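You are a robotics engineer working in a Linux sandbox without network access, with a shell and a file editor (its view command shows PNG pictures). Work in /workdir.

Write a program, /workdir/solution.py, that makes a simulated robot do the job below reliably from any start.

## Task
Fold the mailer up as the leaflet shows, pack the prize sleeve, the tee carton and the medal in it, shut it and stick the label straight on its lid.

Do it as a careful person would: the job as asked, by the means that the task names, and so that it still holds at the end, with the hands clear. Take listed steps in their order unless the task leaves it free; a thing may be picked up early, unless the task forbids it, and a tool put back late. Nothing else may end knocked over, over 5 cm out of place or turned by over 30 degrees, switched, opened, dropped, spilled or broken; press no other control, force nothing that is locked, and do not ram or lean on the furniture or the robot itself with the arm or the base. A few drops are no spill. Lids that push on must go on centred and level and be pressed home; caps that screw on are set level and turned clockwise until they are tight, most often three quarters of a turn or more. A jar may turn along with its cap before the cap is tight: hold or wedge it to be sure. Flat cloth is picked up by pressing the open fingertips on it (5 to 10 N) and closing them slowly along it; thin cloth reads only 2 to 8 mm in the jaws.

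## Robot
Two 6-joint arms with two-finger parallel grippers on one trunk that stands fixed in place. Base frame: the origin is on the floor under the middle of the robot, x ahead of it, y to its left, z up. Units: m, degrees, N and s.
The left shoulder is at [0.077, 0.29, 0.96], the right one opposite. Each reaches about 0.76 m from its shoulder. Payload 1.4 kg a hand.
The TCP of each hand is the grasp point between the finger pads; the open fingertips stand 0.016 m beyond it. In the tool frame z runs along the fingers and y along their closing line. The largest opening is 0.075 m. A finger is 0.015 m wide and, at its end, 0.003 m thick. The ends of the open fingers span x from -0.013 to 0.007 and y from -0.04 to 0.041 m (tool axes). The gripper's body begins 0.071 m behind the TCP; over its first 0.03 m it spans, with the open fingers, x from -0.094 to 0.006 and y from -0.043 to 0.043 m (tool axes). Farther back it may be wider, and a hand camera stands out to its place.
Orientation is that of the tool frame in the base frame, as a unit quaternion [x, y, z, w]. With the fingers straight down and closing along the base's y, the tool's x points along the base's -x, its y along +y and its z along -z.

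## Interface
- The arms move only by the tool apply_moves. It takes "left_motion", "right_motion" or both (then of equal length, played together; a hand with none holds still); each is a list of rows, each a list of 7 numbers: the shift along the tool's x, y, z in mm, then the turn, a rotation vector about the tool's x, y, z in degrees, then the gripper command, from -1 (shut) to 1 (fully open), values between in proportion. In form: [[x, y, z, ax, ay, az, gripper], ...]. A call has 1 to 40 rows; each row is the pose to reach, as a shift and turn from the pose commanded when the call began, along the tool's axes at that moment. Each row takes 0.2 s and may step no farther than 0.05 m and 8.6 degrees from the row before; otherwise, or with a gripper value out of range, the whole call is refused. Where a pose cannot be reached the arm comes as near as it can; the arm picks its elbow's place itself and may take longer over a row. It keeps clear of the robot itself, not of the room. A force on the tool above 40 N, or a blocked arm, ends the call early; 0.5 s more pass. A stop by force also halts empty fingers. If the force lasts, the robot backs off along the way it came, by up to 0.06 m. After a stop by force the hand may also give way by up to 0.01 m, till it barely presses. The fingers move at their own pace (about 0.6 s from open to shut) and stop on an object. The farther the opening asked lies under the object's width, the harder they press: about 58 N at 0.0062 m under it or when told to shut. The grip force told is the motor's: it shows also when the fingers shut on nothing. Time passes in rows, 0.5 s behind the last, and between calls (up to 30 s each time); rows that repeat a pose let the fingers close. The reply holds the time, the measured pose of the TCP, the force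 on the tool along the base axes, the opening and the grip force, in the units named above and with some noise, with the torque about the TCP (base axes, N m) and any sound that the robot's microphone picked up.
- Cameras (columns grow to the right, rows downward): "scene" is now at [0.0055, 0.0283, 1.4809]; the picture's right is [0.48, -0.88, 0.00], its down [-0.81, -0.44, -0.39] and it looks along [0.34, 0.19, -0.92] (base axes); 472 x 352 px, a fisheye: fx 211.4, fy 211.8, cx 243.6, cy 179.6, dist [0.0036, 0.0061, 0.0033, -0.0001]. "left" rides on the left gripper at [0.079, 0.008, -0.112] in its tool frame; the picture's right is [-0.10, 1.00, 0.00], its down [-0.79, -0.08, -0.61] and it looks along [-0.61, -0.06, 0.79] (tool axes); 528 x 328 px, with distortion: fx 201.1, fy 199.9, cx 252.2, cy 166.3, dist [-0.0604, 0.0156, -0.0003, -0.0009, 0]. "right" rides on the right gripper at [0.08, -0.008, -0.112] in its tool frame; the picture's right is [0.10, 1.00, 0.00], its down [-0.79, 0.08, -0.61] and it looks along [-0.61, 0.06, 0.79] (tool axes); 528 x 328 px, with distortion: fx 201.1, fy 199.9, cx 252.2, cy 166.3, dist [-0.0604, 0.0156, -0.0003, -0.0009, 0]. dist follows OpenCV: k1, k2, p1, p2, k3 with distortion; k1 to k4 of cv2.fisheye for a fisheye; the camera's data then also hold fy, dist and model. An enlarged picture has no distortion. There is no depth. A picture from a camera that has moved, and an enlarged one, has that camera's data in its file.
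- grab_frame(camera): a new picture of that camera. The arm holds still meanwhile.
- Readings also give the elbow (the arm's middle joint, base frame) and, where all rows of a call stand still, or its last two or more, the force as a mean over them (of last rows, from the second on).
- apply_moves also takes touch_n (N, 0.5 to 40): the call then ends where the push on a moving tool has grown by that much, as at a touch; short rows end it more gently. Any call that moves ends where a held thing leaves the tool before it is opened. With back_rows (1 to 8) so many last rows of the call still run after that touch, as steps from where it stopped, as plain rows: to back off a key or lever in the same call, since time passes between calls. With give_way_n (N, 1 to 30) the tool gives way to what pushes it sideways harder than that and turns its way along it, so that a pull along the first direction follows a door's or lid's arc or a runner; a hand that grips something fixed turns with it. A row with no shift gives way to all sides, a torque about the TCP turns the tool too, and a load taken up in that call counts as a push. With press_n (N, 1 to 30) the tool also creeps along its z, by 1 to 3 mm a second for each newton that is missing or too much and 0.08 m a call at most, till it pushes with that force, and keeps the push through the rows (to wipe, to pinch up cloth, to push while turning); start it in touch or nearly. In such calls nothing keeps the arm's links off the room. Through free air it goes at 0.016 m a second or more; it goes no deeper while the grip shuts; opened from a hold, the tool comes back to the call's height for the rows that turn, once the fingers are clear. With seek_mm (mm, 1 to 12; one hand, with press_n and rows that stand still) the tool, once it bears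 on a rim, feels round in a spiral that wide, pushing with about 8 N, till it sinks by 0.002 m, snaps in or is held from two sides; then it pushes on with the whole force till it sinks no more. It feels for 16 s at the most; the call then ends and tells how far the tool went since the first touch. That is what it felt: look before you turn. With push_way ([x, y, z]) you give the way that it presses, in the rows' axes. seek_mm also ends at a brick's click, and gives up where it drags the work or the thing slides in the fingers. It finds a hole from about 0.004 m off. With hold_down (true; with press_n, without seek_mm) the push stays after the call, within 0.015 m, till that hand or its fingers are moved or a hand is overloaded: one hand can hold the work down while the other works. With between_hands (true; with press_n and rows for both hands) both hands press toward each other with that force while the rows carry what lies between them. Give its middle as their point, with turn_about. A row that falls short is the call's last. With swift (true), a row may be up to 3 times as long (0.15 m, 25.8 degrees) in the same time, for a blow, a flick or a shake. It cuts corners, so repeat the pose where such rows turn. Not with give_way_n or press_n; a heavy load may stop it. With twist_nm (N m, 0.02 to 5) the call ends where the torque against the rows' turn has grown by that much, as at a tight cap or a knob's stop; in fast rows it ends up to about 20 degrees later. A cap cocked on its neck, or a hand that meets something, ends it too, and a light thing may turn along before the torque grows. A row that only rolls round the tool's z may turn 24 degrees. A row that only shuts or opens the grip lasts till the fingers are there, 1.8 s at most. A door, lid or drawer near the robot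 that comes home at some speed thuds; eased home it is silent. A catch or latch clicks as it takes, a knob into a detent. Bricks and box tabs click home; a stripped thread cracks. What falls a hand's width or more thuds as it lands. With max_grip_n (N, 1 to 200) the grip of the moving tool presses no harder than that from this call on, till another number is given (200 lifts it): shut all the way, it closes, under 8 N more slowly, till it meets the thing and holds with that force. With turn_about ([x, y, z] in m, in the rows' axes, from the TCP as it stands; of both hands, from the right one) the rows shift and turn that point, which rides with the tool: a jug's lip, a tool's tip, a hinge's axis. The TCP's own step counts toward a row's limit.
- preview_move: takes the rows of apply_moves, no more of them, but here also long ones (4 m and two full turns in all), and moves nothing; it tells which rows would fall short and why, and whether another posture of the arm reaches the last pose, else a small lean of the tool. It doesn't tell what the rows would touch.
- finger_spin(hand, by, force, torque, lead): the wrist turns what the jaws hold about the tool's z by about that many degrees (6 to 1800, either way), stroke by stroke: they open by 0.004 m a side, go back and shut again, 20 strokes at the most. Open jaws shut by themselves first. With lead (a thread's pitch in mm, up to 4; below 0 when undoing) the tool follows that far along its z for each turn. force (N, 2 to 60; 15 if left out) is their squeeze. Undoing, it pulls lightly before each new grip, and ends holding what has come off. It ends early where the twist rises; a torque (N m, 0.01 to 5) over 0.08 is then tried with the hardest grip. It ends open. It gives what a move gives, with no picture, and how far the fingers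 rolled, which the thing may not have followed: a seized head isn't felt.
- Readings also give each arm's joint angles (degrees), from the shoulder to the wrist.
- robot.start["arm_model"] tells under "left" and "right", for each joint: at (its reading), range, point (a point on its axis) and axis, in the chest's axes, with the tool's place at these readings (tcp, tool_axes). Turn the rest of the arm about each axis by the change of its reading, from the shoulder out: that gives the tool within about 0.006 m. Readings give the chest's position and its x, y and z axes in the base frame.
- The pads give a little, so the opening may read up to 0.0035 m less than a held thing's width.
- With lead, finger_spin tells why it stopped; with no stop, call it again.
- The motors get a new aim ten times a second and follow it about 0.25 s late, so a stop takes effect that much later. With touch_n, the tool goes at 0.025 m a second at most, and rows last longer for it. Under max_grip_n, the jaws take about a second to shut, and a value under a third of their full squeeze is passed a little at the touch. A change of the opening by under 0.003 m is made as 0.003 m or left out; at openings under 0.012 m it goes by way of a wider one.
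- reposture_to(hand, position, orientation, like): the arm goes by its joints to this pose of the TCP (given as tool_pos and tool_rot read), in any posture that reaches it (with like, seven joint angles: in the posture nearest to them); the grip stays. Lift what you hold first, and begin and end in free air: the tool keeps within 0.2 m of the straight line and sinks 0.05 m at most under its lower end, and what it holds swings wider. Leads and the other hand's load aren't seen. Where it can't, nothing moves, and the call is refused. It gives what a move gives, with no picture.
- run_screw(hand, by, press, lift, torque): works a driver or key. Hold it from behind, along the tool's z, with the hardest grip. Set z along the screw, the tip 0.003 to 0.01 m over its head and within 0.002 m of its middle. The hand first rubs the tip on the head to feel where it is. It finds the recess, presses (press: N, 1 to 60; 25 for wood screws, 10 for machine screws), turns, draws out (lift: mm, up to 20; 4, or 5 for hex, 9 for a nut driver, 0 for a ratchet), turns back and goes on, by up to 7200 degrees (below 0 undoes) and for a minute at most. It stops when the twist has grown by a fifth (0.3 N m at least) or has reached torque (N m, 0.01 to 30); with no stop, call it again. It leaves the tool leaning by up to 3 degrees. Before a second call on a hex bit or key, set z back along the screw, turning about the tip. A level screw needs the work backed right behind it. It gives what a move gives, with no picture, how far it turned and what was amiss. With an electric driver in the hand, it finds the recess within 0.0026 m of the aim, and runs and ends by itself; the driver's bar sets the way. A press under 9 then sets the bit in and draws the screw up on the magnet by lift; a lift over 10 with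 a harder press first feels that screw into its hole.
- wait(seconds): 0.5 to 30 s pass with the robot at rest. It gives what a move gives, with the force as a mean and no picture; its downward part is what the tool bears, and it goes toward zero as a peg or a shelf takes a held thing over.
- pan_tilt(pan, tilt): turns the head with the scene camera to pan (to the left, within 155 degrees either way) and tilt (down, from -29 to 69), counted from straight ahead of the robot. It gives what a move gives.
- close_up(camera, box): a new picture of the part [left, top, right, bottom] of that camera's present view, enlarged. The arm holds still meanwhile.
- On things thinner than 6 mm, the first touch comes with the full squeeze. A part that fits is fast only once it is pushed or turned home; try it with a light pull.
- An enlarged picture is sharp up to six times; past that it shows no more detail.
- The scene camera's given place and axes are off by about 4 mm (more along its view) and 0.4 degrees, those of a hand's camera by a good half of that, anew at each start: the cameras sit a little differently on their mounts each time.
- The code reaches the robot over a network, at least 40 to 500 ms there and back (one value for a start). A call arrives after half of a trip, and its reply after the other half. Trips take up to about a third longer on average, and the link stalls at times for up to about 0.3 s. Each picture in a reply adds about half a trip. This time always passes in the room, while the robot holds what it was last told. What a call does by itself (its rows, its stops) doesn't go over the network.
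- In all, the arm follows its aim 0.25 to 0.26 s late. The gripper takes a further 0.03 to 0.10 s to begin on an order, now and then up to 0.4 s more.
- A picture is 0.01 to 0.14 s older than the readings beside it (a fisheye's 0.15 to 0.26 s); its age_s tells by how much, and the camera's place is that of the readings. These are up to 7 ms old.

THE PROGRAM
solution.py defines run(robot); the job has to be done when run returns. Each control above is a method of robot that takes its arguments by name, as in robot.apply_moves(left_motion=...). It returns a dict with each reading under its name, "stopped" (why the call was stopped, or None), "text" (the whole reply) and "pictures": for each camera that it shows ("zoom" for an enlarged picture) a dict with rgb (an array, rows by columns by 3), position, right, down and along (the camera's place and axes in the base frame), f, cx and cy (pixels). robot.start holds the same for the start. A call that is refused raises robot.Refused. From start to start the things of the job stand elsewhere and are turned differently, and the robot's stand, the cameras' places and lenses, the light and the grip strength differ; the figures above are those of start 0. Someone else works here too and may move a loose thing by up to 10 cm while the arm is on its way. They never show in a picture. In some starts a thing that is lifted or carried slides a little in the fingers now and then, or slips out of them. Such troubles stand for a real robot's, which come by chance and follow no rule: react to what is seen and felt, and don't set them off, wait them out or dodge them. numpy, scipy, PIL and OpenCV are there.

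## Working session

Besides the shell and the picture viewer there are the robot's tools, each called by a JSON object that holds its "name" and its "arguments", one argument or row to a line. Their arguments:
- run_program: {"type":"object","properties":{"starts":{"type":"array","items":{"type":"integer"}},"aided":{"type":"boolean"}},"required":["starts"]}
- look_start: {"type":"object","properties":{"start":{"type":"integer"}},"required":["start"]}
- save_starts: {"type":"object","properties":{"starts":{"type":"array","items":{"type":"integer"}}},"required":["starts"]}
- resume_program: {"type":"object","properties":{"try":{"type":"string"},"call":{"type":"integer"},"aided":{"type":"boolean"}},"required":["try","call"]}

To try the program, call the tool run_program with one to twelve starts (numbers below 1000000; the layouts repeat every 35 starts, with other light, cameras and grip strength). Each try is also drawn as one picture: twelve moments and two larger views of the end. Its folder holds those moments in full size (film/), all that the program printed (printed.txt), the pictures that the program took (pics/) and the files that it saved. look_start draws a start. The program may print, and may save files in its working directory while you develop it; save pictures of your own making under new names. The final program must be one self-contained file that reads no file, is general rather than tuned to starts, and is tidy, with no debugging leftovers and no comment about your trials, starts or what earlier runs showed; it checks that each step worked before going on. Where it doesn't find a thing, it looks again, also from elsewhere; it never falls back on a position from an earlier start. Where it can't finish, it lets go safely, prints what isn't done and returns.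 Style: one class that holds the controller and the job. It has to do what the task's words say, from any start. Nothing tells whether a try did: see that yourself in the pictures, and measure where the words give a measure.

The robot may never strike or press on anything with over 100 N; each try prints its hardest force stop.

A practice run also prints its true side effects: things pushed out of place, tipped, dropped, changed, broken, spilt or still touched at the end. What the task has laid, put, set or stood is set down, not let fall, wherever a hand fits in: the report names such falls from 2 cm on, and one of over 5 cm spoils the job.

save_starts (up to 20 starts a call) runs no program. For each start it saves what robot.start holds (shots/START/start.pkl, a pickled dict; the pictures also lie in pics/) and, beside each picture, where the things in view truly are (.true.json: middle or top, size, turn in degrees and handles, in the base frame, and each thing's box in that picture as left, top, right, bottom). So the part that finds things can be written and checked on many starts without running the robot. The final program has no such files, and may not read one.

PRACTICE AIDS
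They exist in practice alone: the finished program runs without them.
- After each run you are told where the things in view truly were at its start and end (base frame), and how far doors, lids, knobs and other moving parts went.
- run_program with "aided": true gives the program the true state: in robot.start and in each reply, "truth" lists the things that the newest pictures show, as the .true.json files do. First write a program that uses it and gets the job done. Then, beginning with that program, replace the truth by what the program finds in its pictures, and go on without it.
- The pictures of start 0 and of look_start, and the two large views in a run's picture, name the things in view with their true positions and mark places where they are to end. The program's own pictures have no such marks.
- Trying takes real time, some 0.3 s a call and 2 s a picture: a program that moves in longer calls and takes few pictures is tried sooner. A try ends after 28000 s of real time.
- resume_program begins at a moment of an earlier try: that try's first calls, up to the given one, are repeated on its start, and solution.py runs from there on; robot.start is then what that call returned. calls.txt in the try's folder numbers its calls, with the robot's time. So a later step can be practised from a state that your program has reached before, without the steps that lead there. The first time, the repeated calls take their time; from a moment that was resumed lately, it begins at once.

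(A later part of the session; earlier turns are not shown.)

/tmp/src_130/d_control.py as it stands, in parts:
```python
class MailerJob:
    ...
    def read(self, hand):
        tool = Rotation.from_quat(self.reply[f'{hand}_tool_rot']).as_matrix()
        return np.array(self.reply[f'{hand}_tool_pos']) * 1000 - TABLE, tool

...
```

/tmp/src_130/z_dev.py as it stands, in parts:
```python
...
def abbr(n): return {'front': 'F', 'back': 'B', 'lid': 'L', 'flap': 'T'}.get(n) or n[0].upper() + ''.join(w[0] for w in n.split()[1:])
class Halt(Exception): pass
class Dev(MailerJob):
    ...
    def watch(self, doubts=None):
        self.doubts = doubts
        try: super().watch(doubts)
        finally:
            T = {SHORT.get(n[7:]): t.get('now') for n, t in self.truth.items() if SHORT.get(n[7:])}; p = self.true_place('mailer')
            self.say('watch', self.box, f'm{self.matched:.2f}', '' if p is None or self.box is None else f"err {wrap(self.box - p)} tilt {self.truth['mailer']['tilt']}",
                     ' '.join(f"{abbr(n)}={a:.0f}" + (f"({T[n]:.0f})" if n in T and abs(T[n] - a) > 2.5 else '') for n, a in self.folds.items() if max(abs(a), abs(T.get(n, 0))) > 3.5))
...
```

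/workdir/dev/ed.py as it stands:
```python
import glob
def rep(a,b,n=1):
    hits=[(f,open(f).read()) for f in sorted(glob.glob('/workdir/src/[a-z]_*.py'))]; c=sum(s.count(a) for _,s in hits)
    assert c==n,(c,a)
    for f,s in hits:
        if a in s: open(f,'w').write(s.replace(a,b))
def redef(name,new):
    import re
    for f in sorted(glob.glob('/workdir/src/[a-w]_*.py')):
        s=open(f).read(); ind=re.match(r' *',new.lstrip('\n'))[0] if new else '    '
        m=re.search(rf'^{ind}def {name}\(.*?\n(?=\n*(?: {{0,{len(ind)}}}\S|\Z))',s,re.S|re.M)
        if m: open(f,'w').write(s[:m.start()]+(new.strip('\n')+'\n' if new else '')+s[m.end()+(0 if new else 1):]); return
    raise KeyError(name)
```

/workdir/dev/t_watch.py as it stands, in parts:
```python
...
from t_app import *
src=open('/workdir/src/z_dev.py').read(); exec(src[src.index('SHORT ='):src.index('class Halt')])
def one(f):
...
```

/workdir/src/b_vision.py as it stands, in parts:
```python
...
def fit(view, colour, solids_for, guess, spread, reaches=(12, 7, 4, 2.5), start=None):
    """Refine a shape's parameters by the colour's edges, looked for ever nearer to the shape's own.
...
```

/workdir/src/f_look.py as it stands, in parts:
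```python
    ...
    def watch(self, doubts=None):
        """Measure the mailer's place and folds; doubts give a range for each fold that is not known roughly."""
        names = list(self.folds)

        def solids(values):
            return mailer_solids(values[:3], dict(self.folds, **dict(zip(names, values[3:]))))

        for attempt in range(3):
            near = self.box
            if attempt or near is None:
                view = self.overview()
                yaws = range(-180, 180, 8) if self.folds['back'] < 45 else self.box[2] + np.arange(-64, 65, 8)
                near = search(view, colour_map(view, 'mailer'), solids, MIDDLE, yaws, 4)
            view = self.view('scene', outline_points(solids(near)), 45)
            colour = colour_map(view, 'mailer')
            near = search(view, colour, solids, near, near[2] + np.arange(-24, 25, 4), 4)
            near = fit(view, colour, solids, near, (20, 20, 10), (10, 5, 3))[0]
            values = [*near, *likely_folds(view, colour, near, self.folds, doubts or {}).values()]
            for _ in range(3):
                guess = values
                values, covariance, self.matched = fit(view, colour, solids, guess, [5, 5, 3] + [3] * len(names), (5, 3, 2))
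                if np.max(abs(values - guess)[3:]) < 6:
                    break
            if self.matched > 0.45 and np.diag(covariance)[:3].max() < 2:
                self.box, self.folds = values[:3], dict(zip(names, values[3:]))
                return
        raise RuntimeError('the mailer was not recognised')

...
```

{"name": "resume_program", "arguments": {
  "try": "130_start178",
  "call": 405,
  "aided": true
}}

```text
start 178: the program ran to its end; ended at 1115 s after 92 calls; force stops 0; side effects: none; picture: runs/134_start178/film.png
truly, at the start (base frame, m): mailer middle [0.353, -0.045, 0.741], turned -68.0 degrees; prize sleeve middle [0.523, 0.247, 0.761], turned -86.0 degrees; mailer inside top [0.357, -0.043, 0.743], turned -68.0 degrees; tee carton middle [0.343, 0.263, 0.749], turned 36.0 degrees; medal middle [0.25, -0.315, 0.749], turned -64.0 degrees; label middle [0.401, -0.306, 0.804], turned -83.0 degrees; mailer right front ear middle [0.321, -0.167, 0.741], turned to -0.0 degrees (shut 90.0, open 0.0); mailer right wall top middle [0.407, -0.178, 0.741], turned to -0.0 degrees (shut 90.0, open 0.0); mailer right outer wall middle [0.395, -0.148, 0.741], turned to -0.0 degrees (shut 90.0, open 0.0); mailer right inner wall middle [0.419, -0.207, 0.741], turned to -0.0 degrees (shut 90.0, open 0.0); label block middle [0.429, -0.303, 0.772], turned -83.0 degrees; mailer front wall middle [0.282, -0.074, 0.741], turned to 0.0 degrees (shut 90.0, open 0.0); mailer right back ear middle [0.462, -0.11, 0.741], turned to 0.0 degrees (shut 90.0, open 0.0); mailer left wall top middle [0.299, 0.088, 0.741], turned to -0.0 degrees (shut 90.0, open 0.0); mailer left inner wall middle [0.287, 0.117, 0.741], turned to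 -0.0 degrees (shut 90.0, open 0.0); mailer left outer wall middle [0.311, 0.059, 0.741], turned to -0.0 degrees (shut 90.0, open 0.0)
truly, at the end (base frame, m): mailer middle [0.413, 0.109, 0.741], turned -93.0 degrees; prize sleeve middle [0.417, 0.143, 0.764], turned -4.0 degrees; mailer inside top [0.417, 0.109, 0.743], turned -93.0 degrees; tee carton middle [0.408, 0.082, 0.752], turned -4.0 degrees; medal middle [0.415, 0.085, 0.77], turned -93.0 degrees; label middle [0.401, -0.306, 0.804], turned -83.0 degrees; label block middle [0.429, -0.303, 0.772], turned -83.0 degrees; mailer left wall top middle [0.417, 0.19, 0.799], turned to 83.2 degrees (shut 90.0, open 0.0); mailer left front ear middle [0.389, 0.191, 0.769], turned to 89.4 degrees (shut 90.0, open 0.0); mailer left lid wing middle [0.469, 0.199, 0.846], turned to -0.6 degrees (shut 90.0, open 0.0); mailer left outer wall middle [0.417, 0.193, 0.77], turned to 89.5 degrees (shut 90.0, open 0.0); mailer left inner wall middle [0.417, 0.186, 0.772], turned to 96.1 degrees (shut 90.0, open 0.0); mailer front wall middle [0.363, 0.112, 0.77], turned to 89.4 degrees (shut 90.0, open 0.0); mailer tuck flap middle [0.465, 0.107, 0.918], turned to -0.1 degrees (shut 90.0, open 0.0); mailer lid middle [0.463, 0.107, 0.846], turned to -0.8 degrees (shut 90.0, open 0.0)
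truly, parts that move: mailer right front ear turns from 90 (shut) to 0 (open) degrees: -0 at the start, -0 to 89.4 on the way, 89.4 at the end; mailer right wall top turns from 90 (shut) to 0 (open) degrees: -0 at the start, -0 to 83.3 on the way, 83.3 at the end; mailer right outer wall turns from 90 (shut) to 0 (open) degrees: -0 at the start, -0 to 89.5 on the way, 89.5 at the end; mailer right inner wall turns from 90 (shut) to 0 (open) degrees: -0 at the start, -0 to 96 on the way, 95.9 at the end; mailer front wall turns from 90 (shut) to 0 (open) degrees: 0 at the start, 0 to 89.4 on the way, 89.4 at the end; mailer right back ear turns from 90 (shut) to 0 (open) degrees: 0 at the start, 0 to 0 on the way, 0 at the end; mailer left wall top turns from 90 (shut) to 0 (open) degrees: -0 at the start, -0 to 83.3 on the way, 83.2 at the end; mailer left inner wall turns from 90 (shut) to 0 (open) degrees: -0 at the start, -0 to 97.2 on the way, 96.1 at the end
halt at 12
```

```bash
cd /workdir; W=150 dev/lg 134_start178 405 450 | cut -c1-150; head -3 runs/134_start178/moves.txt | cut -c1-150
```

```text
405 == STEP 10 packing the sleeve
406 watch [407.6 125.8 -95.5] m0.82 err [ 2.6 -5.2 0.5] F=88 B=90 Lo=89 Ro=86 Lt=84 Rt=84 Li=95 Ri=95 Lfe=87 Rfe=85 Lbe=81 Rbe=83
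412 peek pressed off [3.4 2.2 2.5] F=89 Lo=90 Lt=83 Li=96 Lfe=89
412 {'name': 'prize sleeve', 'centre': [0.411, 0.128, 0.764], 'size': [0.088, 0.043, 0.043], 'yaw': -3.0, 'tilt': 0, 'foot_top_z': [0.743, 0.786]}
413 watch [414.6 122.9 -92.9] m0.84 err [ 3.6 -5.1 0.1] F=88 B=91 Lo=89 Ro=88 Lt=84 Rt=85 Li=95 Ri=96 Lfe=88 Rfe=87 Lbe=81 Rbe=84
417 measure sleeve scene [414.8 123.7 -92.2] err [ 3.8 -4.3 0.8]
417 SHIFT sleeve [414.8 123.7 -92.2]
418 measure sleeve scene [414.9 123.7 -92.2] err [ 3.9 -4.3 0.8]
421 measure sleeve left [418.7 122.4 -92.7] err [ 7.7 -5.6 0.3]
423 grip pack>shift>pick>clamp left 42.3
424 sight sleeve 161.1599423057091 
427 grip pack>shift>set_down left 42.3
431 watch [412.5 123.3 -93.2] m0.86 err [ 3.5 -4.7 -0.2] F=88 B=91 Lo=89 Ro=87 Lt=84 Rt=84 Li=95 Ri=96 Lfe=88 Rfe=89 Lbe=81 Rbe=85
431 shifted to [460. 320. -90.]
435 grip pack>stage>take>clamp left 8.8
436 grip pack>stage>carry left 8.8
439 watch [407.5 102. -91. ] m0.90 err [ 3.5 -6. -0. ] F=88 B=91 Lo=89 Ro=87 Lt=83 Rt=84 Li=95 Ri=96 Lfe=88 Rfe=92 Lbe=81 Rbe=84
440 measure sleeve scene [454.9 318.8 -90.4] err [ 1.9 -5.2 0.6]
442 measure sleeve left [454.8 318. -91.1] err [ 1.8 -6. -0.1]
444 grip pack>pick>clamp left 42.5
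445 sight sleeve 120.61895855352128 
447 grip pack left 42.5
448 sight sleeve 118.84494934983678 -1.7740092036844999
450 watch [408.1 102.3 -91.4] m0.81 err [ 4.1 -5.7 -0.4] F=89 B=90 Lo=89 Ro=88 Lt=83 Rt=84 Li=95 Ri=96 Lfe=88 Rfe=92(89) Lbe=81 Rbe=84
407 pack>bear_on>approach>travel l tip [ -1.2 -13.5 114.3] lag [-1.6 -1.  -1.7] w 0.0 F [-0.  0. -0.]
409 pack>bear_on>move l tip [ -2.3 -16.   45.1] lag [-4.  -1.6 -0.8] w 0.0 F [ 0. -0. 12.]
410 pack>let_go>release>draw_off l tip [  0.5 -31.8 122.3] lag [ 0.1  2.2 -0.7] w 20.0 F [ 0.  1. -2.]
```

```bash
cd /workdir; python3 - <<'E'
exec(open('dev/ed.py').read())
rep("values, covariance, self.matched = fit","values, covariance, matched = fit")
rep("if self.matched > 0.45","if matched > 0.45")
E
sed -i "s/f'm{self.matched:.2f}'/f'm{LAST[0]:.2f}'/" src/z_dev.py
python3 - <<'E'
p='/workdir/src/z_dev.py'; s=open(p).read()
s=s.replace("class Halt(Exception): pass","LAST = [0]; _fit = fit\ndef fit(*a, **k): r = _fit(*a, **k); LAST[0] = r[2]; return r\nclass Halt(Exception): pass")
open(p,'w').write(s)
E
grep -n "self.matched" src/*.py; dev/mk tries=12; rm -rf /tmp/src_135; cp -r src /tmp/src_135
```

```text
(no output)
```

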